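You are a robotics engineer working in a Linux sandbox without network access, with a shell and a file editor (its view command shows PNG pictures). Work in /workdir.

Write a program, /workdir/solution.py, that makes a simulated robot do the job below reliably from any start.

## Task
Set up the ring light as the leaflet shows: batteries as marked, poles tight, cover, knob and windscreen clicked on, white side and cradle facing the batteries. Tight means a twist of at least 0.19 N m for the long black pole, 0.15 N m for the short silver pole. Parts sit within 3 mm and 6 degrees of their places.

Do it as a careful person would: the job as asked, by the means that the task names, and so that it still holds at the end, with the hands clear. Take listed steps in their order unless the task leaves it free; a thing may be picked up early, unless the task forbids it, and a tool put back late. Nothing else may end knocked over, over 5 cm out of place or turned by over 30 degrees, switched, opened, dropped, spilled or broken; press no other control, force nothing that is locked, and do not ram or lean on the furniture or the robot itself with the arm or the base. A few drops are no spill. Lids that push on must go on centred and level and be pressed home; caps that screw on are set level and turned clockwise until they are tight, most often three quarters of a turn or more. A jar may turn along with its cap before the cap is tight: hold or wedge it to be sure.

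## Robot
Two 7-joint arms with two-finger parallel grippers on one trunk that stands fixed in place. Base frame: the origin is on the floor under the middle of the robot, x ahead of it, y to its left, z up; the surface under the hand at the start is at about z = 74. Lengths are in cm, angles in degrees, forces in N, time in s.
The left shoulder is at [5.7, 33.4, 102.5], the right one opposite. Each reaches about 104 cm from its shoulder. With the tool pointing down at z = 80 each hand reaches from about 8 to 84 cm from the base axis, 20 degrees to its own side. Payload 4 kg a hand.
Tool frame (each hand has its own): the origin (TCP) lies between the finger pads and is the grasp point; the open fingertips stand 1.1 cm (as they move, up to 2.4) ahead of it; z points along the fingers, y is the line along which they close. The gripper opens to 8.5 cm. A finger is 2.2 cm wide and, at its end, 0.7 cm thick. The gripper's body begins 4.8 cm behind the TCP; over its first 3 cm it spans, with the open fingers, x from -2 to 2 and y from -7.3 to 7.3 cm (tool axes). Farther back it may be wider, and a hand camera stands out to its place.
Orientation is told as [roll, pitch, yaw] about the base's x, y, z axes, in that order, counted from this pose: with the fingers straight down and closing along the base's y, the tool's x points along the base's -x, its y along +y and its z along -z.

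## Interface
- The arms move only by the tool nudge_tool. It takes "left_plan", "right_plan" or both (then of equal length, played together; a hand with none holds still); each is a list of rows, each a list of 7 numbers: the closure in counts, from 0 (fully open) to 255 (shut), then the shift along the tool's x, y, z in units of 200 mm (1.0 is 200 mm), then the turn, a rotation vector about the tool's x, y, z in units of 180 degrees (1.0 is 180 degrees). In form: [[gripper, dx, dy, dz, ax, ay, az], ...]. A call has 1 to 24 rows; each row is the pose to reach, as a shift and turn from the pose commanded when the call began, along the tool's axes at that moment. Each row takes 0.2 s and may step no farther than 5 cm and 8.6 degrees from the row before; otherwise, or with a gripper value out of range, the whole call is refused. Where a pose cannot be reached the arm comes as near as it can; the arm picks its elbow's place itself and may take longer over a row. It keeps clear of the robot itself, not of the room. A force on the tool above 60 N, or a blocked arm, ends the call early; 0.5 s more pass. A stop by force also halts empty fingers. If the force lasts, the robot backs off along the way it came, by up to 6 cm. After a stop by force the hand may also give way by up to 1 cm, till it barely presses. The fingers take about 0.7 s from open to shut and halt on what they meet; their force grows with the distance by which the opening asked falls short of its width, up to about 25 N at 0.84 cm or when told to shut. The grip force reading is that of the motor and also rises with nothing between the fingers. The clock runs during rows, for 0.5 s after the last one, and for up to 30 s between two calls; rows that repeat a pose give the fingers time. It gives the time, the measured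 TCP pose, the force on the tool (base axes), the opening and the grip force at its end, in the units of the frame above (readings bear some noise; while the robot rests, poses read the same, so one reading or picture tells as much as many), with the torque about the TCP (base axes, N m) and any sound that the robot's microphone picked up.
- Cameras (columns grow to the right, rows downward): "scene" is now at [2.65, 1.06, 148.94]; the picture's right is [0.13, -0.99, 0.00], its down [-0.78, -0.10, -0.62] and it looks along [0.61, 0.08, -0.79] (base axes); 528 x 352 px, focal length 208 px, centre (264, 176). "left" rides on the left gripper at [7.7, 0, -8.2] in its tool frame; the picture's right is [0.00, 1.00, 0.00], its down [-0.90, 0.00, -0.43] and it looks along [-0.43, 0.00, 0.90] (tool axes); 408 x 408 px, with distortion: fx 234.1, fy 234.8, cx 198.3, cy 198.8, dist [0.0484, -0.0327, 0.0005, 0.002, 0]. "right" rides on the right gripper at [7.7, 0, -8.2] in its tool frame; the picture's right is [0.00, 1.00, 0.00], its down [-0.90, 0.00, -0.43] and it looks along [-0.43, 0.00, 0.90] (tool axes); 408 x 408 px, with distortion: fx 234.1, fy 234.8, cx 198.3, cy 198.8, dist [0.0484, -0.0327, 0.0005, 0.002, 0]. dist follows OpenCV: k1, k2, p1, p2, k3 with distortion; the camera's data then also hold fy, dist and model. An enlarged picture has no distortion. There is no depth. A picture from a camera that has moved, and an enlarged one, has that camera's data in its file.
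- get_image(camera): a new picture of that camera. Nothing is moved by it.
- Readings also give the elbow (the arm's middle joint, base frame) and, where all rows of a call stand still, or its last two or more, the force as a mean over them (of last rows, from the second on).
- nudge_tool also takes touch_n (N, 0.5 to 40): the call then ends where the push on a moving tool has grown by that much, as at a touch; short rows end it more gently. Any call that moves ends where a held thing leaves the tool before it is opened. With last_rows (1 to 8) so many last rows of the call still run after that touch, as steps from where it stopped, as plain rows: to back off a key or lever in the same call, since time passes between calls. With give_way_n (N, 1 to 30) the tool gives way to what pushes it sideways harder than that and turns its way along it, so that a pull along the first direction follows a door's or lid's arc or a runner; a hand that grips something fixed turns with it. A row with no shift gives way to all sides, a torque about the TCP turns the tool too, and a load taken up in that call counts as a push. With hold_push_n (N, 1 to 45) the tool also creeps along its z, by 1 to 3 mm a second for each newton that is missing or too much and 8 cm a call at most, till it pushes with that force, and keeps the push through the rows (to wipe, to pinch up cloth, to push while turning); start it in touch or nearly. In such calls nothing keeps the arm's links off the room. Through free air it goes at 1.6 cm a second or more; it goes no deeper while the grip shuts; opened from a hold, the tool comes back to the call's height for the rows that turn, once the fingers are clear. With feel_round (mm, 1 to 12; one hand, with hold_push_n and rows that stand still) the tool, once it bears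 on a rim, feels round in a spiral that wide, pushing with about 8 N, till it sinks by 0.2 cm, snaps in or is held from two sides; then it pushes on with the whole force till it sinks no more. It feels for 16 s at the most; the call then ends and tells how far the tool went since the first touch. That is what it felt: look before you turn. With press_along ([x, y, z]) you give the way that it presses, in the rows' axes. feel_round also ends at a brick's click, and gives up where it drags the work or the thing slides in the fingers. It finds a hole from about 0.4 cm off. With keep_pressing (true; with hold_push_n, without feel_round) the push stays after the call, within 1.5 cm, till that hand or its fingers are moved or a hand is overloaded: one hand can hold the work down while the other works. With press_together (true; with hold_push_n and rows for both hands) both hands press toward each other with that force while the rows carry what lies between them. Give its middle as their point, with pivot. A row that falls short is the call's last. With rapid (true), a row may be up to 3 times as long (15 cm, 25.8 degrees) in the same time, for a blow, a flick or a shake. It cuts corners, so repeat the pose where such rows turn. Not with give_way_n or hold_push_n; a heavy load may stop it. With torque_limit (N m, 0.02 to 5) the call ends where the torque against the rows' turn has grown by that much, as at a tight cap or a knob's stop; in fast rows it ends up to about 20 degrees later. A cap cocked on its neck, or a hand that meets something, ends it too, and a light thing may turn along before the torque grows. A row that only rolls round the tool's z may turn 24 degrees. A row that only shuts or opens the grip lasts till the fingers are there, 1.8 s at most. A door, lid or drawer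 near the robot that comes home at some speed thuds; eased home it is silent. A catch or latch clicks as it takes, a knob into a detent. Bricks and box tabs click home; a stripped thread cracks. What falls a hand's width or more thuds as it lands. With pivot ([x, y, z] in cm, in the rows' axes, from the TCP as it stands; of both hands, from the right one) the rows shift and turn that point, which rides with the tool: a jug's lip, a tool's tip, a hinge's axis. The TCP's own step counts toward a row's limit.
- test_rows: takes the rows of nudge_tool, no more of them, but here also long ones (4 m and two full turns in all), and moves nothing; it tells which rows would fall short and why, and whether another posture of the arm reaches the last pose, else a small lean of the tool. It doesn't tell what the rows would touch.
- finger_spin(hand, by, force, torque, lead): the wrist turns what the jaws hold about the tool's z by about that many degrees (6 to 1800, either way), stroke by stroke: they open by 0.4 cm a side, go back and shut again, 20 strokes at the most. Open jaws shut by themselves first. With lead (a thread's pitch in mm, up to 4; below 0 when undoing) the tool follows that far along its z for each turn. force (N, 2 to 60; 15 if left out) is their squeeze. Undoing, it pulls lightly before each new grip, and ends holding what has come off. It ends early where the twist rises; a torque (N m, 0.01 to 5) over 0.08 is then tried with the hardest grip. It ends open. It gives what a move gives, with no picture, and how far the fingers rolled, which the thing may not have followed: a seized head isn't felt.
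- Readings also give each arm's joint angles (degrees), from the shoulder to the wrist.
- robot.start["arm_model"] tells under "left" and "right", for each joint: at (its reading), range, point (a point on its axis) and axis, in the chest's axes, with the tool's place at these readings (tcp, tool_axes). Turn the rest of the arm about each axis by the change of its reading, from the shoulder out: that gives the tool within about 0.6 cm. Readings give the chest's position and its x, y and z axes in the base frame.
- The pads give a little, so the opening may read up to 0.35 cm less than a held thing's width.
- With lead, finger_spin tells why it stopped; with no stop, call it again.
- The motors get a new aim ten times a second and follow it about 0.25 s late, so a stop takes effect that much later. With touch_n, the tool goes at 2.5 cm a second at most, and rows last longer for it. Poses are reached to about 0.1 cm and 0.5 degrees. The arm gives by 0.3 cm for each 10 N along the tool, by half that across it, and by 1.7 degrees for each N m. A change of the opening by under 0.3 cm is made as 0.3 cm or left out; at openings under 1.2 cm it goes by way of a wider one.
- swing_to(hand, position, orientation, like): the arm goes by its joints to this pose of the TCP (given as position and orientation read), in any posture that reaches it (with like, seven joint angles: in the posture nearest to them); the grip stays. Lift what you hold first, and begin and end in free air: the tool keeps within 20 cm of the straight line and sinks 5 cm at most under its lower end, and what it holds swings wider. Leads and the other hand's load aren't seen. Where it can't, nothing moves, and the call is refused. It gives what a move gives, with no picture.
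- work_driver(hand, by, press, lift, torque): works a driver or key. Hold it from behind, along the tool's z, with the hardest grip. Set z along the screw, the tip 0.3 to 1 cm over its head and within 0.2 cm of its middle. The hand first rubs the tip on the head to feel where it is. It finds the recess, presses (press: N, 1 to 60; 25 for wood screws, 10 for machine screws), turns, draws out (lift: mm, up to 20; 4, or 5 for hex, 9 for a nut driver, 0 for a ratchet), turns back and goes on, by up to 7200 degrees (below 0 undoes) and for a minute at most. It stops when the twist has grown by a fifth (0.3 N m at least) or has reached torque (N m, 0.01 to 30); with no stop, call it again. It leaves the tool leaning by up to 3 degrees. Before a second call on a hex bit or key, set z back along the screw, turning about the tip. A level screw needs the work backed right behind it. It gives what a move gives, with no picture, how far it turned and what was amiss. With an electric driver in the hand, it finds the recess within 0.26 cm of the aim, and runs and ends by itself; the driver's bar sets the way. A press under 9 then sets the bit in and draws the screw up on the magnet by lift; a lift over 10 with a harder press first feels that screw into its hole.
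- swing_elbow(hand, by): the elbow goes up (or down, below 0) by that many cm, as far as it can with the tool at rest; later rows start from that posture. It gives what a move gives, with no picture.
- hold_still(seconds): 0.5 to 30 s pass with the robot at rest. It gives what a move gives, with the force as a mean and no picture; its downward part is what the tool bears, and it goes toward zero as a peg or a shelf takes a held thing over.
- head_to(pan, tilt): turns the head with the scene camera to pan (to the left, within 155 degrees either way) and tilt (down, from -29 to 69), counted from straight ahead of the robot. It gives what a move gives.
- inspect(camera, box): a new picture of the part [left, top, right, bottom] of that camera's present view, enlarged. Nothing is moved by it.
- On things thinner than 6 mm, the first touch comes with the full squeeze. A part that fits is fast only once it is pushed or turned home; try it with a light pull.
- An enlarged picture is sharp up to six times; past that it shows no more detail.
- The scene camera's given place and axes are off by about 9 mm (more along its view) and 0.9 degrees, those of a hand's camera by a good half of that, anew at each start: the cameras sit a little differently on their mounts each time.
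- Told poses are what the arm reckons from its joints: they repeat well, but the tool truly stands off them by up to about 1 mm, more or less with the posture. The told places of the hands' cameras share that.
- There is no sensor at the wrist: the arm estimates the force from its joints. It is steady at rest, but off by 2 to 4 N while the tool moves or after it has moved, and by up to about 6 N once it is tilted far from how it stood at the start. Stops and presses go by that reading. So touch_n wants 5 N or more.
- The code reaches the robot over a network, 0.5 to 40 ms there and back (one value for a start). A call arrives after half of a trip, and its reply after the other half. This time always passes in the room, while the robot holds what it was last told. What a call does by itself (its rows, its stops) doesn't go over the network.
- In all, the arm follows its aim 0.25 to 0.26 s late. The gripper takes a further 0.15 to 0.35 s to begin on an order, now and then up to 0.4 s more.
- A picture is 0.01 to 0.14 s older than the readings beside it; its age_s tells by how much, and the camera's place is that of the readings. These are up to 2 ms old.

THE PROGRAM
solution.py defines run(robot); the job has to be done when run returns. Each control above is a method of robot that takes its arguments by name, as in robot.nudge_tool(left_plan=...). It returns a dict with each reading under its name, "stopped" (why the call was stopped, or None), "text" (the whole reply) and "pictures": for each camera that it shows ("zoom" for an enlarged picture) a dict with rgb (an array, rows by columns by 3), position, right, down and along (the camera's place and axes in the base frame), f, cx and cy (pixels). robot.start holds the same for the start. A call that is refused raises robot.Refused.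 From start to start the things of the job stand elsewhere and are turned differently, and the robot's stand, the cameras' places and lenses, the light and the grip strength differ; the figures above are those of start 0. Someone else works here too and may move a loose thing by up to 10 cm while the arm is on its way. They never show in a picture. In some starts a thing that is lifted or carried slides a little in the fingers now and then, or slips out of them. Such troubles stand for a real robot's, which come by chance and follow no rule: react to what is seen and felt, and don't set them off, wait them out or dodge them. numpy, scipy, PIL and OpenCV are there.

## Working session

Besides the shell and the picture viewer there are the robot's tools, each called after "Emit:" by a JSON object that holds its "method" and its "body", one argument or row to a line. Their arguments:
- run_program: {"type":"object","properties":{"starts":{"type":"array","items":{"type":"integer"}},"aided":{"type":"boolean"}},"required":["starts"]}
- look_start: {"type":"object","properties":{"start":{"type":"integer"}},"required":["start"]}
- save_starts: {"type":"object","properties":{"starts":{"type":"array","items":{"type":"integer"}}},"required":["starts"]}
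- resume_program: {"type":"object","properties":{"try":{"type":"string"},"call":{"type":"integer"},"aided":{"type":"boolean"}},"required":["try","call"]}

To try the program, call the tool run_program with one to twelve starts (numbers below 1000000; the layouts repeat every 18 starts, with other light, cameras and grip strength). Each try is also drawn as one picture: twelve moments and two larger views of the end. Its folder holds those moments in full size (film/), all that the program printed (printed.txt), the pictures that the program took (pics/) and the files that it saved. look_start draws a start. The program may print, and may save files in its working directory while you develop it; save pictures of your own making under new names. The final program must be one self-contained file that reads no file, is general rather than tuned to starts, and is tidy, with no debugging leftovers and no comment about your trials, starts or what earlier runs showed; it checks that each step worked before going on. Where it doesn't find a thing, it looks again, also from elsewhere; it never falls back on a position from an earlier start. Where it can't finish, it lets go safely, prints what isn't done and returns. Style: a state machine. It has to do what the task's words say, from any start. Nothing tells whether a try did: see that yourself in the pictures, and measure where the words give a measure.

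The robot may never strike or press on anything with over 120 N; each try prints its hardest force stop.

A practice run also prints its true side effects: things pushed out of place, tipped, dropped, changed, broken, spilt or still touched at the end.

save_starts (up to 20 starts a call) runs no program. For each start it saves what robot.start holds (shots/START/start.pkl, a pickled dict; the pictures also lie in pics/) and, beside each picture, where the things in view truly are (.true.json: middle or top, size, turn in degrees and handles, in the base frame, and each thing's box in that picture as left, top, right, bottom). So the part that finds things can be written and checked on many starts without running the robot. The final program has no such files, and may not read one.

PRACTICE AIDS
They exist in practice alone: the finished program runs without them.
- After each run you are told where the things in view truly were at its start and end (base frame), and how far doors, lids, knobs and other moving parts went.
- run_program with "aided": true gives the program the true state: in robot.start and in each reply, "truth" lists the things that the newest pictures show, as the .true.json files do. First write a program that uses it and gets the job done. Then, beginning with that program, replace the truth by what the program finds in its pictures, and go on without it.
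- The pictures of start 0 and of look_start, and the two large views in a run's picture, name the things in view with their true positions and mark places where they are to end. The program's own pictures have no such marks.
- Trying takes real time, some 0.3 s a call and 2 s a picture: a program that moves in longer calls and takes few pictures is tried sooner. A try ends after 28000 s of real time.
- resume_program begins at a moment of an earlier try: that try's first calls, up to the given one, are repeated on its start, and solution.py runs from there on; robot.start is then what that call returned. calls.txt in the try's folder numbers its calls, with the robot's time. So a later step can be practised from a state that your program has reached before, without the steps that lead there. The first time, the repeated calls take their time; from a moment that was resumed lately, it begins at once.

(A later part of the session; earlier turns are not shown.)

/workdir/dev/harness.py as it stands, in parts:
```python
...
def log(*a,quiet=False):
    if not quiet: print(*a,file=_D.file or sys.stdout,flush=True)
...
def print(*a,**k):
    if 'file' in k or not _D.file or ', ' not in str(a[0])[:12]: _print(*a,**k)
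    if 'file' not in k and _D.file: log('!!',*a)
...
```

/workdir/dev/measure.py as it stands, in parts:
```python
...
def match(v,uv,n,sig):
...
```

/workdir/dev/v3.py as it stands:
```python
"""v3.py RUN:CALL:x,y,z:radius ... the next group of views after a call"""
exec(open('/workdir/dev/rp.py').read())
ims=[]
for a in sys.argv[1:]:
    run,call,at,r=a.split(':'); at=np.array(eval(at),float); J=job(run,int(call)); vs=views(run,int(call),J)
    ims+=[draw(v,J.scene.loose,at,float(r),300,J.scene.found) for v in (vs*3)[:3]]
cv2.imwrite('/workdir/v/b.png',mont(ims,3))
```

```bash
cd /workdir && cat src/c_arm.py && sed -n 560,642p runs/029_start60/log.txt | cut -c1-200
```

```text
# ----------------------------------------------------------------------------- the arms

SIDES = {'left': 1, 'right': -1}
TOOL_DOWN = np.diag([-1.0, 1.0, -1.0])
ROW_SHIFT, ROW_TURN, CALL_ROWS = 4.5, 8.0, 24
MOST_BEND = 112


class Setback(Exception):
    """A motion didn't go as planned."""


class Link:
    """Passes calls to the robot, and keeps the newest readings and the count of snaps heard."""

    def __init__(self, robot):
        self.robot, self.readings, self.snaps = robot, robot.start, 0

    def call(self, control, **arguments):
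        try:
            reply = getattr(self.robot, control)(**arguments)
        except self.robot.Refused as refusal:
            raise Setback(f'{control} was refused: {refusal}') from refusal
        if 'left_position' in reply:
            self.readings = reply
        self.snaps += 'snap' in str(reply.get('heard'))
        return reply


def tool_axes(postures):
    forearm = Rotation.from_euler('ZY', postures[:, [0, 2]], degrees=True)
    return (forearm * Rotation.from_euler('ZYZ', postures[:, 3:] + (0, 0, 180), degrees=True)).as_matrix()


class Arm:
    """One arm: its readings, a model of its reach, and its motions."""

    def __init__(self, link, side):
        self.link, self.side, self.sign = link, side, SIDES[side]
        model = link.robot.start['arm_model'][side]
        points = np.array(model['point'] + [model['tcp']]) + link.readings['chest position']
        self.shoulder = np.append(points[0, :2], points[1, 2])
        self.upper, self.fore, self.hand = length(points[[3, 5, 7]] - points[[1, 3, 5]])
        self.span = self.upper + self.fore - 0.55
        self.closure, self.idle_force = 0, 0.0

    def reading(self, name):
        return np.array(self.link.readings[f'{self.side}_{name}'], float)

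    @property
    def pose(self):
        axes = Rotation.from_euler('xyz', self.reading('orientation'), degrees=True).as_matrix()
        return frame(axes @ TOOL_DOWN, self.reading('position'))

    @property
    def opening(self):
        return round(float(self.reading('opening')), 2)

    def balls(self):
        """Balls in the base frame that fill the whole arm as it stands."""
        hand, pose, elbow = hand_balls(round(self.opening, 1)), self.pose, self.reading('elbow')
        links = np.vstack([np.linspace(apply(pose, -self.hand * EZ), elbow, 9),
                           np.linspace(elbow, self.shoulder, 11)])
        return np.vstack([np.column_stack([apply(pose, hand[:, :3]), hand[:, 3]]),
                          np.column_stack([links, np.full(len(links), 6.0)])])

    # The model takes the elbow to stand straight above the line from shoulder to wrist.

    def wrist_offsets(self, poses):
        return poses[..., :3, 3] - self.hand * poses[..., :3, 2] - self.shoulder

    def postures(self, poses):
        """Per pose: the arm's heading, the pitch of upper arm and forearm, and the wrist's three angles."""
        offset = self.wrist_offsets(poses)
        distance = length(offset)

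        def corner(near, far):
            return np.arccos(np.clip((near ** 2 + distance ** 2 - far ** 2) / (2 * near * distance), -1, 1))

        bearing, slope = np.arctan2(offset[:, 1], offset[:, 0]), np.arccos(offset[:, 2] / distance)
        upper, fore = slope - corner(self.upper, self.fore), slope + corner(self.fore, self.upper)
        forearm = Rotation.from_euler('ZY', np.column_stack([bearing, fore])).as_matrix()
        wrist = forearm.transpose(0, 2, 1) @ poses[:, :3, :3]
        return np.degrees(np.column_stack([
            bearing, upper, fore, np.arctan2(wrist[:, 1, 2], wrist[:, 0, 2]),
            np.arccos(np.clip(wrist[:, 2, 2], -1, 1)), np.arctan2(-wrist[:, 2, 1], wrist[:, 2, 0])]))

    def strain(self, poses):
        """Per pose: how awkward it is for the arm, infinite where it is out of reach."""
        distance = length(self.wrist_offsets(poses))
        twist, bend, roll = np.abs(self.postures(poses)[:, 3:]).T
        strain = (ramp(twist, 50, 120) + 2 * ramp(bend, 35, 10) + 2 * ramp(bend, 95, MOST_BEND)
                  + 2 * ramp(roll, 115, 160) + roll / 600 + ramp(distance, self.span - 1.5, self.span) / 2)
        strain += ramp(-self.sign * poses[:, 1, 3], 12, 42)
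        possible = (distance > 32) & (distance < self.span + 0.05) & (bend > 10) & (bend < MOST_BEND)
        return np.where(possible & (twist < 120) & (roll < 160), strain, np.inf)

    def drawn_in(self, poses):
        """The poses, shifted level toward the shoulder as far as the arm's length asks."""
        offset, poses = self.wrist_offsets(poses), poses.copy()
        excess = length(offset[:, :2]) - np.sqrt(np.maximum(self.span ** 2 - offset[:, 2] ** 2, 0))
        poses[:, :2, 3] -= np.maximum(excess, 0)[:, None] * unit(offset[:, :2])
        return poses

    def eased(self, poses):
        """The poses, drawn in and leant as far as the arm's length and the wrist's stop ask."""
        poses = self.drawn_in(poses)
        postures = self.postures(poses)
        postures[:, 4] = np.minimum(postures[:, 4], MOST_BEND - 0.3)
        poses[:, :3, :3] = tool_axes(postures)
        return self.drawn_in(poses)

    def rows(self, poses):
        rows, turned = [], np.zeros(3)
        for step in invert(self.pose) @ np.array(poses):
            short = turn_of(step)
            turned = min(short, short - 360 * unit(short), key=lambda vector, last=turned: length(vector - last))
            rows.append([self.closure, *map(float, step[:3, 3] / 20), *map(float, turned / 180)])
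        return rows

    def can_follow(self, poses):
        """Asks the robot whether the arm, as it stands, gets through these poses."""
        rows = self.rows(np.array(poses)[thinned(len(poses), CALL_ROWS)])
        return 'fall short' not in self.link.call('test_rows', **{f'{self.side}_plan': rows})['text']

    def play(self, rows, **options):
        """Plays one call of rows; tells whether it ended at a touch that its options felt for."""
        stopped = self.link.call('nudge_tool', **{f'{self.side}_plan': rows}, **options)['stopped'] or ''
        touched = 'as was asked' in stopped or 'left the tool' in stopped or 'feel_round' in options
        if stopped and not (options and touched):
            raise Setback(stopped)
        return bool(stopped)

    def follow(self, poses, **options):
        """Goes through poses that lie one row apart; tells whether it ended at a touch."""
        for part in np.array_split(np.array(poses), -(-len(poses) // (CALL_ROWS - 3))):
            if self.play(self.rows([*line(self.pose, part[0], ROW_SHIFT + 0.4, ROW_TURN + 0.5), *part[1:]]),
                         **options):
                return True
        return False

    def move(self, goal, step=2.0, **options):
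        return self.follow(line(self.pose, goal, step, ROW_TURN), **options)

    def swing(self, goal):
        """Goes to a pose by the joints, into the posture that the model assumes."""
        bearing, upper, fore, twist, bend, roll = self.postures(goal[None])[0]
        joints = [-self.sign * bearing, upper, 0, fore - upper, self.sign * twist, bend, self.sign * roll]
        angles = Rotation.from_matrix(goal[:3, :3] @ TOOL_DOWN).as_euler('xyz', degrees=True)
        self.link.call('swing_to', hand=self.side, position=goal[:3, 3].tolist(),
                       orientation=angles.tolist(), like=[float(joint) for joint in joints])

    def unwind(self):
        """Rolls the hand back to the middle of its range."""
        roll = self.postures(self.pose[None])[0, 5]
        self.follow([self.pose @ turn(angle * EZ) for angle in np.linspace(0, -roll, int(abs(roll) / 7.5) + 2)[1:]])

    def still_rows(self, count):
        return [[self.closure, 0, 0, 0, 0, 0, 0]] * count

    def set_opening(self, opening):
        """Moves the fingers till they are there or press on something."""
        closure = int(np.clip(round(255 * (1 - opening / WIDE_OPEN)), 0, 255))
        if closure != self.closure:
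            self.closure = closure
            for _ in range(3):
                stopped = self.link.call('nudge_tool', **{f'{self.side}_plan': self.still_rows(1)})['stopped']
                if not stopped and (self.opening < opening + 0.4 or self.reading('grasp_force') > 1):
                    break

    def tare(self):
        """Notes what the force reads in free air."""
        self.idle_force = self.reading('contact_force')[2]

    @property
    def bearing(self):
        """How hard the tool presses down."""
        return self.reading('contact_force')[2] - self.idle_force

    def creep(self, goal, touch=7.0):
        """Goes slowly toward a pose until something really is in the way; tells how far short it stayed."""
        for _ in range(3):
            before = self.pose
            if not self.move(goal, 0.3, touch_n=touch) or apart(before, self.pose)[0] < 0.2:
                break
            if apart(goal, self.pose)[0] < 0.8:
                break
        return apart(goal, self.pose)[0]

    def press(self, force, **options):
        """Presses straight down, then eases off; tells the pose that it reached."""
        self.play(self.still_rows(8), hold_push_n=float(np.clip(force + self.idle_force, 1, 45)),
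                  press_along=(-self.pose[2, :3]).tolist(), **options)
        reached = self.pose
        for _ in range(4):
            if self.bearing < 5 or self.pose[2, 3] > reached[2, 3] + 0.1:
                break
            self.play(self.rows([shift(z=min(0.04 * self.bearing, 1.2)) @ self.pose]))
        return reached

    def screw(self, twist):
        """Turns what lies between the fingers clockwise; tells whether it got as tight as asked."""
        for _ in range(5):
            stopped = self.link.call('finger_spin', hand=self.side, by=1500, force=15, torque=twist,
                                     lead=THREAD_LEAD)['stopped']
            self.closure = int(round(255 * (1 - self.opening / WIDE_OPEN)))
            if stopped:
                return 'twist' in stopped
        return False
  height 0.04
RELEASE microphone call 551 t=905 real 1354
      #552 nudge l1 t=907  [75.43  3.86 84.95] F [-0.3  1.3  1.8] w 6.08 0.1   
      #553 nudge l9 t=910  [74.36  4.96 90.58] F [-0.3  0.5 -1.8] w 6.08 0.0   
CHECK microphone call 553 t=910 real 1357
    assembly [67.28 12.35 77.75] yaw -74.1 tilt 0.2 [0.62 0.   0.   0.   0.38 0.73 0.59 0.81 0.68 0.56] [ 94   0   0   0  93  60 201  61  62  32] [-0.25  0.11  0.64]
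  seated? 0.76 n131 0.05 1.1 [-0.01 -0.03  0.04] [-0.2  0.1  1.1] [75.48  3.76 83.15] yaw -72.8 tilt 0.4
CHOOSE windscreen call 556 t=910 real 1359
  plan windscreen left final=True cost 2.6 w 3.4 tilt 45>45 grip [0.64 0.74 2.68] pick [65.44 -7.65 77.78] put [74.78  3.1  87.79]
APPROACH windscreen call 558 t=910 real 1361
      #559 nudge l1 t=913  [74.37  4.95 90.54] F [-0.3  0.4 -1.8] w 4.47 0.1   
      #561 nudge l17 t=917  [65.47 -5.17 80.31] F [2.4 3.2 2.9] w 4.47 0.1   
  adopt windscreen [0.83 0.79 0.78 0.74 0.73] [65.41 -8.66 77.  ] yaw 38.4 tilt 0.0
  moved 0.03 0.0
GRIP windscreen call 563 t=917 real 1367
      #564 nudge l12 t=920 {'touch_n': 7.0} [65.44 -7.63 77.78] F [2.8 4.2 3.4] w 4.47 0.0   
      #565 nudge l1 t=922  [65.46 -7.62 77.82] F [3.5 4.1 2.2] w 3.17 1.9   
      #566 nudge l4 t=923  [65.45 -7.66 79.61] F [ 2.2  3.1 -0.4] w 3.17 1.4   
CARRY windscreen call 566 t=923 real 1372
      #568 nudge r7 t=925  [ 27.82 -25.95 111.28] F [ 0.4  0.7 -2. ] w 4.76 0.1   
      #570 nudge l21 t=930  [63.8   0.51 83.87] F [0.4 1.  0.8] w 3.17 1.4   
      #571 nudge l20 t=935  [74.82  3.17 92.01] F [-6.1 -1.7 -1.3] w 3.17 1.6   
      #573 nudge r1 t=936  [ 27.76 -25.95 111.56] F [ 0.5  0.  -1.6] w 4.76 0.0   
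ALIGN windscreen call 573 t=936 real 1386
    assembly [67.25 12.34 77.75] yaw -73.9 tilt 0.2 [0.7  0.   0.   0.   0.61 0.   0.57 0.73 0.6  0.53 0.01] [15  0  0  0 16  0 51 38 81 24 15] [0.64 0.06 1.29 0.91]
    slips 0.35 best 0.39
    held 0.52 [75.62  3.85 90.18] yaw -72.1 tilt 8.5 in hand [-0.49  0.02  0.7 ] [-0.3 -8.2 -0.5] views [-0.    0.01  0.   -0.05 -0.    0.  ] [ 0.05  0.04  0.    0.    0.04 -0.02] [-0.   -0.01  0.01  
  align 0.52 8.4 [-0.31 -0.25 -0.34]
      #577 nudge l2 t=938  [74.48  2.86 91.64] F [-5.5 -2.  -0.1] w 3.17 1.6   
    assembly [67.27 12.33 77.75] yaw -73.6 tilt 0.2 [0.68 0.   0.   0.   0.39 0.   0.51 0.77 0.62 0.57 0.44] [ 20   0   0   0  40   0 145  78  88  27  63] [-0.76 -0.53  1.82  1.52]
    slips 0.50 best 0.50
    held 0.54 [75.45  3.73 90.06] yaw -73.1 tilt 0.4 in hand [ 0.05 -0.01 -0.03] [ 0.1 -0.4  0.2] views [-0.    0.02 -0.02 -0.02 -0.    0.03] [ 0.05  0.01  0.   -0.06  0.06 -0.04] [ 0.01 -0.03 -0.03  
  align 0.06 0.2 [-0.02  0.03 -0.05]
      #581 nudge l1 t=940  [74.45  2.96 91.57] F [-4.6 -2.9  0.3] w 3.17 1.0   
LOWER windscreen call 581 t=940 real 1395
      #582 nudge l11 t=942 {'touch_n': 7.0} [74.5   2.86 88.31] F [-5.5 -3.9  2. ] w 3.48 9.0   
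  height -0.29
      #583 nudge l8 t=945 {'hold_push_n': 11.3} [74.55  2.89 87.62] F [-6.  -2.5  8.9] w 3.43 8.8 snap  
      #584 nudge l1 t=945  [74.53  2.87 87.61] F [-5.6 -1.8  5.4] w 3.43 8.9   
      #585 nudge l1 t=946  [74.54  2.87 87.62] F [-5.8 -2.   3.5] w 3.43 8.5   
  height -0.97 1
RELEASE windscreen call 585 t=946 real 1404
      #586 nudge l1 t=947  [74.53  2.88 87.38] F [-4.8 -2.1 -0.6] w 5.56 0.0   
      #587 nudge l6 t=949  [72.53  1.08 89.68] F [-6.2 -1.3 -1.9] w 5.56 0.1   
CHECK windscreen call 587 t=949 real 1407
    assembly [67.23 12.44 77.75] yaw -74.5 tilt 0.2 [0.55 0.   0.   0.   0.31 0.   0.55 0.72 0.64 0.5  0.51] [ 48   0   0   0  62   0 175  68  81  30  29] [-0.76  0.27 -0.06  0.79]
  seated? 0.76 n70 0.01 1.1 [-0.01  0.01  0.  ] [ 1.1 -0.1 -1.1] [75.38  3.79 87.01] yaw -74.5 tilt 1.0
CHOOSE ring call 590 t=949 real 1409
  plan ring right final=False cost 4.9 w 2.1 tilt 0>0 grip [ 0.    0.   17.93] pick [58.89 -7.56 93.09] put [ 71.   -15.4   93.02]
APPROACH ring call 592 t=949 real 1413
      #594 nudge l13 t=954  [ 60.86  28.73 101.25] F [-1.5 -3.3  0.2] w 5.56 0.0   
      #595 nudge l12 t=958  [ 42.41  73.41 112.29] F [-1.2  2.4  0.3] w 5.56 0.1   
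      #596 nudge r1 t=959  [ 27.76 -25.98 111.56] F [-0.5  1.1 -0.8] w 4.45 0.0   
      #598 nudge r18 t=964  [ 43.51 -16.61 104.61] F [-0.3  1.6 -1.1] w 4.45 0.0   
      #599 nudge r18 t=968  [58.92 -7.52 97.9 ] F [ 0.3  0.8 -2.6] w 4.45 0.1   
  adopt ring [0.66 0.62 0.6  0.58 0.57] [58.8  -7.32 84.46] yaw 135.7 tilt 0.4
  moved 0.25 0.3
GRIP ring call 602 t=968 real 1428
      #604 nudge l1 t=971  [ 42.27  73.63 112.11] F [-1.1  0.6  0.5] w 5.56 0.0   
      #606 nudge r1 t=972  [58.86 -7.33 97.98] F [-0.2  1.1 -0.3] w 4.45 0.0   
      #607 nudge r17 t=976 {'touch_n': 7.0} [58.9  -7.26 93.11] F [ 0.   2.9 -0.9] w 4.45 0.0   
      #608 nudge r1 t=977  [58.88 -7.27 93.09] F [ 0.   1.8 -1.1] w 2.08 28.6   
      #609 nudge r6 t=979  [58.94 -7.34 95.94] F [ 1.3  1.3 -2.9] w 2.08 29.1   
CARRY ring call 609 t=979 real 1436
      #611 nudge l1 t=980  [ 42.35  73.53 112.2 ] F [-0.2  2.4 -0.8] w 5.56 0.0   
      #613 nudge r12 t=983  [ 64.94 -11.37  95.83] F [-0.3  1.5 -2.7] w 2.08 29.1   
      #614 nudge r12 t=986  [ 70.92 -15.36  97.18] F [ 0.9  0.6 -1.8] w 2.08 28.8   
      #616 nudge l1 t=987  [ 42.32  73.55 112.1 ] F [-0.8  2.1  0.7] w 5.56 0.1   
ALIGN ring call 616 t=987 real 1444
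    slips 0.58 best 0.58
    held 0.66 [ 70.96 -15.59  88.42] yaw -44.1 tilt 0.3 in hand [0.22 0.15 0.09] [ 0.1 -0.   0. ] views [ 0.01 -0.01  0.01  0.03 -0.01  0.01] [ 0.05 -0.01  0.    0.06  0.04  0.06] [ 0.08 -0.03  0.05  
  align 1.24 0.1 [-0.01  0.22 -1.22]
      #620 nudge r3 t=989  [ 70.9  -15.17  95.9 ] F [ 0.5  0.9 -2.4] w 2.08 29.4   
    slips 0.58 best 0.58
    held 0.67 [ 70.95 -15.38  87.21] yaw -44.1 tilt 0.4 in hand [ 0.03 -0.01 -0.04] [-0.1 -0.   0.1] views [ 0.02 -0.01 -0.01  0.02 -0.01 -0.01] [ 0.03  0.   -0.01  0.06  0.04  0.02] [ 0.09 -0.04  0.0
  align 0.02 0.2 [-0.01  0.01 -0.02]
      #624 nudge r1 t=990  [ 70.91 -15.16  95.87] F [ 1.1  0.5 -3.1] w 2.08 28.7   
LOWER ring call 624 t=990 real 1453
      #625 nudge r11 t=993 {'touch_n': 7.0} [ 70.93 -15.16  93.08] F [0.2 1.1 1.1] w 2.08 29.0   
  height -0.00
RELEASE ring call 625 t=993 real 1456
      #626 nudge r1 t=995  [ 70.94 -15.13  93.07] F [ 0.3  1.3 -0.9] w 4.45 0.1   
      #627 nudge r7 t=997  [ 70.87 -15.2   97.65] F [ 0.2 -0.3 -2.8] w 4.45 0.1   
```

```bash
cd /workdir && python dev/v3.py 029_start60:650:72.3,13.3,103:14 029_start60:658:72.3,13.3,96:6 029_start60:662:72.3,13.3,96:6 && grep -n 'held 0\.[0-3]' runs/02[7-9]_*/log.txt | cut -c1-150
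```

```text
runs/029_start60/log.txt:665:    held 0.23 [ 72.35  13.26 106.5 ] yaw -75.2 tilt 2.9 in hand [ 0.29  0.02 -0.17] [-1.8  1.5 -0.5] views [ 0.01 -0.02  
runs/029_start60/log.txt:670:    held 0.24 [ 72.61  13.57 106.4 ] yaw -75.5 tilt 2.3 in hand [ 0.16 -0.04  0.04] [-0.3  1.6  0.6] views [ 0.02  0.02  
runs/029_start65/log.txt:628:    held 0.3 [ 76.67 -26.16  88.35] yaw -48.5 tilt 0.8 in hand [-0.05 -0.03  0.34] [ 0.2 -1.1 -0.1] views [ 0.01 -0.03 -0
runs/029_start65/log.txt:632:    held 0.31 [ 76.69 -26.03  88.18] yaw -49.2 tilt 1.8 in hand [0.06 0.04 0.24] [ 0.1 -1.1  0.7] views [ 0.01 -0.01 -0.0
runs/029_start65/log.txt:636:    held 0.3 [ 76.5  -25.67  87.87] yaw -48.8 tilt 0.7 in hand [0.24 0.   0.12] [ 0.3 -1.3  0.4] views [ 0.   -0.01 -0.01
runs/029_start65/log.txt:640:    held 0.35 [ 76.53 -25.82  87.13] yaw -48.4 tilt 4.0 in hand [0.51 0.04 0.75] [ 0.3 -4.3 -0. ] views [ 0.   -0.02 -0.0
```

View /workdir/v/b.png

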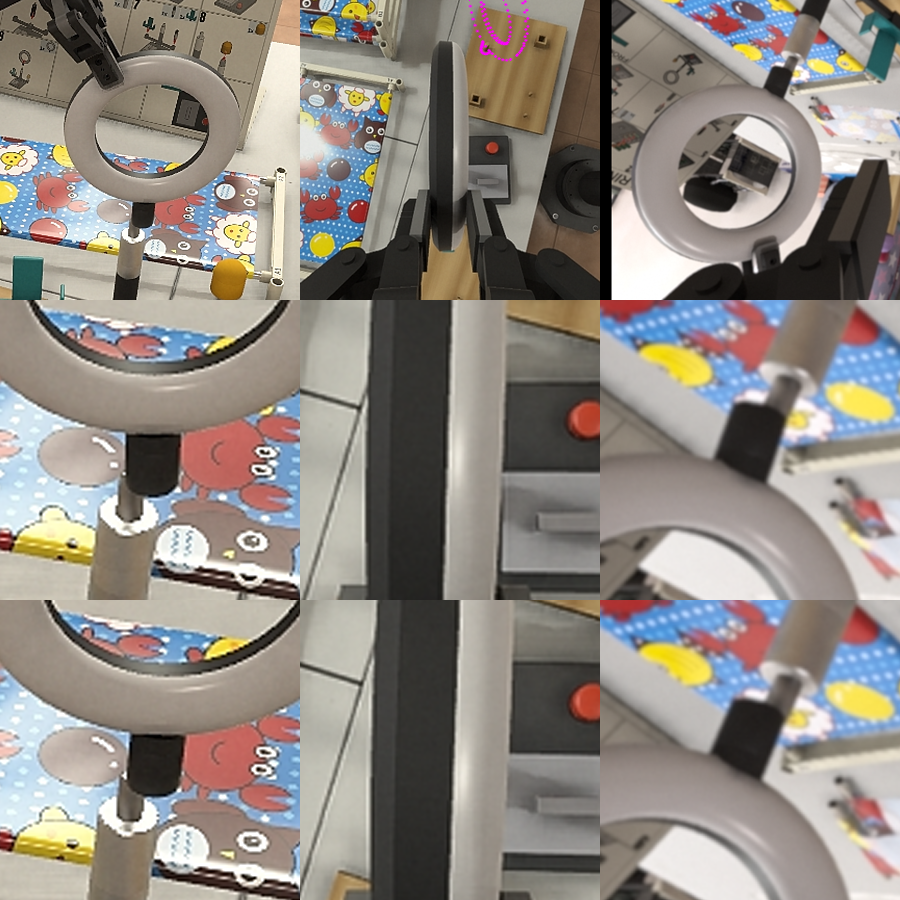

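```bash
cd /workdir && python - <<'E'
import glob,re
import numpy as np
for f in sorted(glob.glob('runs/02[1-9]_*/log.txt')):
    st=''
    for l in open(f):
        if l.startswith('ALIGN'): st=l.split(' t=')[0]
        m=re.match(r'\s+held ([\d.]+) .*in hand \[(.*?)\] \[(.*?)\]',l)
        if m:
            b=float(m[1]); d=np.array(m[2].split(),float); a=np.array(m[3].split(),float)
            if np.linalg.norm(d)>0.8 or abs(a).max()>9 or b<0.42: print(f[5:-8],st,b,d,a)
E
```

```text
021_start3 ALIGN knob call 290 0.67 [-0.61  0.06  0.11] [ 0.  10.9  0.1]
022_start12 ALIGN windscreen call 564 0.59 [-0.33  0.   -0.19] [ 0.2 13.1  0.4]
022_start16 ALIGN knob call 243 0.67 [-0.34 -0.01  0.23] [-0.  11.5  0. ]
022_start5 ALIGN knob call 228 0.59 [-0.5  -0.07  0.18] [ 0.1 15.6 -0. ]
023_start1 ALIGN silver pole call 309 0.79 [0.48 0.03 1.63] [ 0.3 -1.6 -0.1]
023_start17 ALIGN knob call 379 0.54 [ 0.55 -0.08 -0.06] [-0.1 -9.7  0.2]
023_start17 ALIGN knob call 379 0.62 [-0.46  0.02  0.08] [ 0.1 11.2 -0.2]
023_start4 ALIGN windscreen call 621 0.58 [0.31 0.09 1.77] [-0.1  2.  -0.1]
025_start15 ALIGN battery call 54 0.47 [-0.14  0.01  2.05] [0.2 8.  1.6]
026_start24 ALIGN windscreen call 570 0.12 [-0.39 -0.15  0.45] [ 0.4 22.3 -0.4]
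026_start34 ALIGN crossbar call 106 0.2 [-0.01 -0.01 -0.56] [-0.  -0.8 -0.1]
026_start34 ALIGN black pole call 329 0.55 [0.02 0.05 1.99] [-0.  0. -0.]
028_start71 ALIGN knob call 234 0.59 [0.56 0.05 0.24] [  0.  -10.2   0. ]
029_start60 ALIGN windscreen call 573 0.52 [-0.49  0.02  0.7 ] [-0.3 -8.2 -0.5]
029_start60 ALIGN ring call 650 0.23 [ 0.29  0.02 -0.17] [-1.8  1.5 -0.5]
029_start60 ALIGN ring call 650 0.24 [ 0.16 -0.04  0.04] [-0.3  1.6  0.6]
029_start60 ALIGN ring call 650 0.59 [-1.29  0.12  1.54] [-0.7  4.9 -0. ]
029_start65 ALIGN ring call 596 0.3 [-0.05 -0.03  0.34] [ 0.2 -1.1 -0.1]
029_start65 ALIGN ring call 596 0.31 [0.06 0.04 0.24] [ 0.1 -1.1  0.7]
029_start65 ALIGN ring call 596 0.3 [0.24 0.   0.12] [ 0.3 -1.3  0.4]
029_start65 ALIGN ring call 596 0.35 [0.51 0.04 0.75] [ 0.3 -4.3 -0. ]
029_start65 ALIGN ring call 617 0.64 [-0.29 -0.1   0.94] [-0.7 -3.8 -1.2]
```

```bash
cd /workdir && cat src/d_view.py
```

```text
# ----------------------------------------------------------------------------- pictures

# For each colour: its ln(red / green) and ln(blue / green), their spread, and the
# brightness (white is 1) at which it is ruled out and at which it is fully likely.
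COLOURS = {
    'green': ((-0.55, -0.36), 0.20, (0.05, 0.15)),
    'orange': ((0.55, -0.72), 0.19, (0.15, 0.30)),
    'red': ((0.95, -0.27), 0.28, (0.15, 0.30)),
    'yellow': ((0.28, -1.50), 0.40, (0.20, 0.40)),
    'teal': ((-0.90, 0.00), 0.27, (0.05, 0.15)),
    'blue': ((-0.60, 0.38), 0.20, (0.30, 0.50)),
    'wood': ((0.175, -0.33), 0.09, (0.15, 0.35)),
    'grey': ((0.00, 0.07), 0.04, (0.25, 0.45)),
    'white': ((0.00, 0.00), 0.15, (0.35, 0.55)),
    'dark': ((0.02, -0.03), 0.17, (0.72, 0.42)),
    'metal': ((0.05, -0.10), 0.50, (0.10, 0.40)),
}
BLACK = (0.28, 0.16)  # the brightness below which any tint counts as dark
DIRECTIONS = 8


class Camera:
    """What is learnt of a camera: how far it sits off its told place, and how it shows white."""

    def __init__(self, name):
        self.name, self.error, self.whites = name, np.zeros(6), []

    def learn_white(self, rgb):
        pixels = rgb[::4, ::4].reshape(-1, 3) + 4.0
        tint = length(np.log(pixels[:, [0, 2]] / pixels[:, 1:2]))
        pale = pixels[(tint < 0.2) & (pixels[:, 1] > 100) & (pixels.max(axis=1) < 250)]
        if len(pale) > 500:
            self.whites.append(np.median(pale / pale[:, 1:2], axis=0) * np.median(pale[:, 1]))

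    @property
    def white(self):
        return np.median(self.whites, axis=0) if self.whites else np.full(3, 175.0)


def told_pose(name, picture, arms):
    """A camera's pose as the robot tells it, with z along its view and x to the picture's right."""
    if name in arms:
        return arms[name].pose @ CAMERA_MOUNT
    return frame_along(picture['along'], picture['right'], picture['position'])


class View:
    """An enlarged (so undistorted) picture, and how the robot stood when it was taken."""

    def __init__(self, camera, picture, arms):
        self.camera, self.rgb, self.f = camera, picture['rgb'], float(picture['f'])
        self.middle = np.array([picture['cx'], picture['cy']]) - 0.5
        self.size = np.array(self.rgb.shape[1::-1])
        self.offset, self.maps = np.zeros(6), {}
        self.balls = np.vstack([arm.balls() for arm in arms.values()])
        self.told = told_pose(camera.name, picture, arms)

    @property
    def pose(self):
        return self.told @ nudge(self.camera.error + self.offset)

    def project(self, points):
        """The pixels of points and their depths."""
        local = apply(invert(self.pose), points)
        return local[..., :2] / np.maximum(local[..., 2:], 0.1) * self.f + self.middle, local[..., 2]

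    def contains(self, pixels, border=3):
        return np.all((pixels > border) & (pixels < self.size - 1 - border), axis=-1)

    def at(self, image, pixels):
        index = np.clip(np.rint(pixels), 0, self.size - 1).astype(int)
        return image[index[..., 1], index[..., 0]]

    def sees(self, points, bodies=()):
        """Per point: whether it is in the picture and hidden neither by the robot nor by the bodies."""
        pixels, depth = self.project(points)
        seen = self.contains(pixels) & (depth > 2) & (depth < self.at(self.robot_depth, pixels))
        eye = self.pose[:3, 3]
        for body in bodies:
            if seen.any():
                seen[seen] = ~body.hides(points[seen] + 0.3 * unit(eye - points[seen]), eye, 0.03)
        return seen

    def robot_depth(self):
        """Per pixel: the depth at which the robot itself is in the way."""
        depth = np.full(self.rgb.shape[:2], 1e3, np.float32)
        centres, radii = apply(invert(self.pose), self.balls[:, :3]), self.balls[:, 3] + 0.1
        angles = np.pi * spread(1.0, 0.14)
        for index in np.argsort(-centres[:, 2]):
            centre, radius = centres[index], radii[index]
            if centre[2] > 0.5 and length(centre) > radius + 1:
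                across, shrink = unit(np.cross(centre, EX)), 1 - (radius / length(centre)) ** 2
                circle = np.outer(np.cos(angles), across) + np.outer(np.sin(angles), np.cross(unit(centre), across))
                rim = centre * shrink + radius * np.sqrt(shrink) * circle
                pixels = rim[:, :2] / np.maximum(rim[:, 2:], 0.3) * self.f + self.middle
                cv2.fillConvexPoly(depth, np.clip(np.rint(pixels), -9000, 9000).astype(np.int32),
                                   float(centre[2] - radius))
        return depth

    def tone(self):
        return cv2.GaussianBlur(np.sqrt(self.rgb + np.float32(10)), (0, 0), 0.8)

    def likely(self, colour):
        """Per pixel: how well it matches a colour, from 0 to 1."""
        if colour not in self.maps and colour in COLOURS:
            centre, scatter, brightness = COLOURS[colour]
            rgb = (self.tone ** 2 - 6) / self.camera.white.astype(np.float32)
            miss = sum((np.log(rgb[..., channel] / rgb[..., 1]) - value) ** 2
                       for channel, value in zip((0, 2), centre))
            match = np.exp(-0.5 * miss / scatter ** 2) * ramp(rgb.max(axis=2), *brightness)
            self.maps[colour] = np.maximum(match, ramp(rgb.max(axis=2), *BLACK)) if colour == 'dark' else match
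        return self.maps.get(colour, np.broadcast_to(np.float32(1), self.rgb.shape[:2]))

    def edge_maps(self, reach):
        """Per direction and pixel: how clear an edge lies within reach pixels, from 0 to 255."""
        if reach not in self.maps:
            dx, dy = (cv2.Sobel(self.tone, -1, *order, scale=1 / 8) for order in ((1, 0), (0, 1)))
            xx, xy, yy = dot(dx, dx), dot(dx, dy), dot(dy, dy)
            angles = np.pi * np.arange(DIRECTIONS, dtype=np.float32) / DIRECTIONS
            slopes = np.array([np.sqrt(np.abs(c * c * xx + 2 * c * s * xy + s * s * yy))
                               for c, s in zip(np.cos(angles), np.sin(angles))])
            across = np.maximum(slopes - np.roll(slopes, DIRECTIONS // 2, axis=0) - 0.03, 0)
            disc = cv2.getStructuringElement(cv2.MORPH_ELLIPSE, (2 * reach - 1,) * 2)
            self.maps[reach] = np.array([
                cv2.GaussianBlur(cv2.dilate((255 * edge / (edge + 0.12)).astype(np.uint8), disc), (0, 0), reach / 2)
                for edge in across])
        return self.maps[reach]

    def busy(self):
        """Per pixel: how many edges lie around it, from 0 to 1."""
        return self.edge_maps(6).mean(axis=0) / 160

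    def nearest_edges(self, pixels, normals, scatter):
        """Per sample: how far along its normal the picture's edge lies, and how sure that is."""
        steps = np.arange(-int(3 * scatter + 3), int(3 * scatter + 4))
        spots = (pixels[:, None] + steps[:, None] * normals[:, None]).astype(np.float32)
        along = (normals[:, None, ::-1] * (-1.5, 1.5)).astype(np.float32)
        profile = sum(cv2.remap(self.tone, spots + side * along, None, cv2.INTER_LINEAR,
                                borderMode=cv2.BORDER_REPLICATE) for side in (-1, 0, 1)) / 3
        slope = length(profile[:, 2:] - profile[:, :-2]) / 2
        before, here, after = slope[:, :-2], slope[:, 1:-1], slope[:, 2:]
        peak = (here >= before) & (here > after) & (here > 0.08)
        offset = steps[2:-2] + np.where(peak, (before - after) / np.minimum(before - 2 * here + after, -1e-6) / 2, 0)
        weight = peak * here ** 2 / (here ** 2 + 0.09) * np.exp(-0.5 * (offset / scatter) ** 2)
        total = weight.sum(axis=1)
        return (weight * offset).sum(axis=1) / (total + 1e-9), total / (total + 0.2)


class Eyes:
    """Takes enlarged pictures with the head's and the hands' cameras."""

    def __init__(self, link, arms):
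        self.link, self.arms, self.lenses = link, arms, link.robot.start['pictures']
        self.cameras = {name: Camera(name) for name in ('scene', *arms)}
        eye, along = (np.array(self.lenses['scene'][key]) for key in ('position', 'along'))
        self.gaze = eye + along * (TABLE_HEIGHT - eye[2]) / along[2]

    def shoot(self, name, box):
        reply = self.link.call('inspect', camera=name, box=[int(round(value)) for value in box])
        return View(self.cameras[name], reply['pictures']['zoom'], self.arms)

    def wide(self, name):
        return self.shoot(name, (0, 0, *self.lenses[name]['rgb'].shape[1::-1]))

    def zoomed(self, point, radius, names=None):
        """Views of a ball, one from each camera that faces it."""
        views = []
        for name in names or self.cameras:
            lens = self.lenses[name]
            local = apply(invert(told_pose(name, lens, self.arms)), point)
            size, scale = np.array(lens['rgb'].shape[1::-1]), lens['f'] / max(local[2], 0.1)
            pixel = local[:2] * scale + (lens['cx'], lens['cy'])
            if np.all(np.abs(pixel - size / 2) < 0.55 * size):
                half = size * np.clip(radius * scale / size[1], 1 / 12, 1 / 2)
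                middle = np.clip(pixel, half, size - half)
                views.append(self.shoot(name, (*middle - half, *middle + half)))
        return views

    def overview(self):
        """The head's views of the left and right half of the work."""
        return [view for side in SIDES.values()
                for view in self.zoomed((60, self.gaze[1] + 24 * side, TABLE_HEIGHT + 2), 23, ['scene'])]


# ----------------------------------------------------------------------------- fitting shapes to edges

# How far a pose may stray in a fit: along and about the axes, as standard deviations.
FREE = (1.0, 1.0, 1.0, 15, 15, 15)
LEVEL = (1.0, 1.0, 0.02, 0.1, 0.1, 15)
FIXED = (1e-3,) * 6
MOUNT_SLACK = (0.5, 0.5, 0.7, 0.7, 0.7, 0.7)
VIEW_SLACK = {'cameras': (0.03, 0.03, 0.03, 0.06, 0.06, 0.06), 'views': (0.08, 0.08, 0.08, 0.15, 0.15, 0.15)}
NARROWING = (0.35, 0.25, 0.18, 0.12, 0.08, 0.05, 0.04)


class Sighting:
    """The edges of one body that one view shows."""

    def __init__(self, body, view, others=()):
        self.body, self.view = body, view
        index, points, normals, outline = body.shape.visible_edges(apply(invert(body.pose), view.pose[:3, 3]))
        seen = view.sees(apply(body.pose, points), [other for other in others if other is not body])
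        self.points, self.normals = points[seen], normals[seen]
        self.tangents, self.colours = body.shape.rows[index[seen], 3:6], body.shape.colours[index[seen]]
        self.votes = outline[seen] * np.where(body.shape.kinds[index[seen]] == 'mouth', 3, 1)

    def measure(self, scatter):
        """Per sample: the edge's miss in pixels, its weight, and its gradients by body and camera pose."""
        view, camera = self.view, self.view.pose
        relative = invert(camera) @ self.body.pose
        local = apply(relative, self.points)
        across = np.cross(local, self.tangents @ relative[:3, :3].T)
        scale = view.f / local[:, 2:]
        gradient = across / length(across[:, :2])[:, None] * scale
        miss, sure = view.nearest_edges(local[:, :2] * scale + view.middle, unit(across[:, :2]),
                                        max(0.9, scatter * scale.mean()))
        placed = gradient @ camera[:3, :3].T
        lever = apply(self.body.pose, self.points) - self.body.centre
        return (miss, sure, np.hstack([placed, np.radians(np.cross(lever, placed))]),
                -np.hstack([gradient, np.radians(np.cross(local, gradient))]), max(0.8, 0.035 * scale.mean()))

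    def agreement(self):
        """Per outline sample: how well the picture bears it out with an edge and the right colour."""
        miss, sure, _, _, noise = self.measure(0.06)
        inside = self.view.project(apply(self.body.pose, self.points - 0.27 * self.normals))[0]
        colour = np.zeros(len(miss))
        for name in set(self.colours):
            colour[self.colours == name] = self.view.at(self.view.likely(name), inside[self.colours == name])
        edge = np.minimum(sure / 0.7, 1) * np.exp(-0.25 * (miss / noise) ** 2)
        return np.repeat(edge * (0.3 + 0.7 * colour), self.votes)


def sightings(bodies, views, others):
    found = [Sighting(body, view, others) for body in bodies for view in views if within_view(body, view)]
    return [sighting for sighting in found if len(sighting.points) > 4]


def within_view(body, view):
    pixel, depth = view.project(body.centre)
    return depth > 3 and view.contains(pixel, -view.f * body.shape.radius / depth)


def support(body, views, others=()):
    """How well the views bear out a body's pose, from 0 to 1, and on how many edge samples that rests."""
    votes = np.concatenate([[], *[sighting.agreement() for sighting in sightings([body], views, others)]])
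    return votes.sum() / (len(votes) + 4), len(votes)


def stiffness(slack, axes=np.eye(3)):
    """The information matrix of a slack that is given along some axes."""
    both = np.kron(np.eye(2), axes)
    return both @ np.diag(1 / np.square(slack)) @ both.T


def fit(priors, views, others=(), scatters=NARROWING, adjust=None):
    """Moves bodies onto the edges in the views.

    priors maps each body to the stiffness that ties it to its present pose. With adjust='views'
    each view's pose is fitted as well, and with adjust='cameras' mainly the cameras' mounts.
    """
    cameras = list(dict.fromkeys(view.camera for view in views)) if adjust == 'cameras' else []
    free = [*priors, *(views if adjust else ()), *cameras]
    slots = {thing: np.arange(6) + 6 * number for number, thing in enumerate(free)}
    strayed = {body: np.zeros(6) for body in priors}
    for number, scatter in enumerate(scatters):
        if number % 3 == 0:
            seen = sightings(priors, views, dict.fromkeys([*priors, *others]))
        normal, target = np.zeros((6 * len(free),) * 2), np.zeros(6 * len(free))
        for sighting in seen:
            miss, sure, by_body, by_camera, noise = sighting.measure(scatter)
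            terms = [(slots[thing], gradient) for thing, gradient in (
                (sighting.body, by_body), (sighting.view, by_camera), (sighting.view.camera, by_camera))
                if thing in slots]
            columns, gradients = np.concatenate([t[0] for t in terms]), np.hstack([t[1] for t in terms])
            weighted = gradients.T * sure / (3 * noise ** 2)
            normal[np.ix_(columns, columns)] += weighted @ gradients
            target[columns] += weighted @ miss
        ties = [(body, priors[body], strayed[body]) for body in priors]
        ties += [(view, stiffness(VIEW_SLACK[adjust]), view.offset) for view in views if adjust]
        ties += [(camera, stiffness(MOUNT_SLACK), camera.error) for camera in cameras]
        for thing, tie, state in ties:
            normal[np.ix_(slots[thing], slots[thing])] += tie
            target[slots[thing]] -= tie @ state
        step = np.linalg.solve(normal, target)
        for thing, _, state in ties:
            state += step[slots[thing]]
        for body in priors:
            change = step[slots[body]]
            body.pose = shift(*change[:3]) @ turned_about(body.pose, body.centre, change[3:])
```

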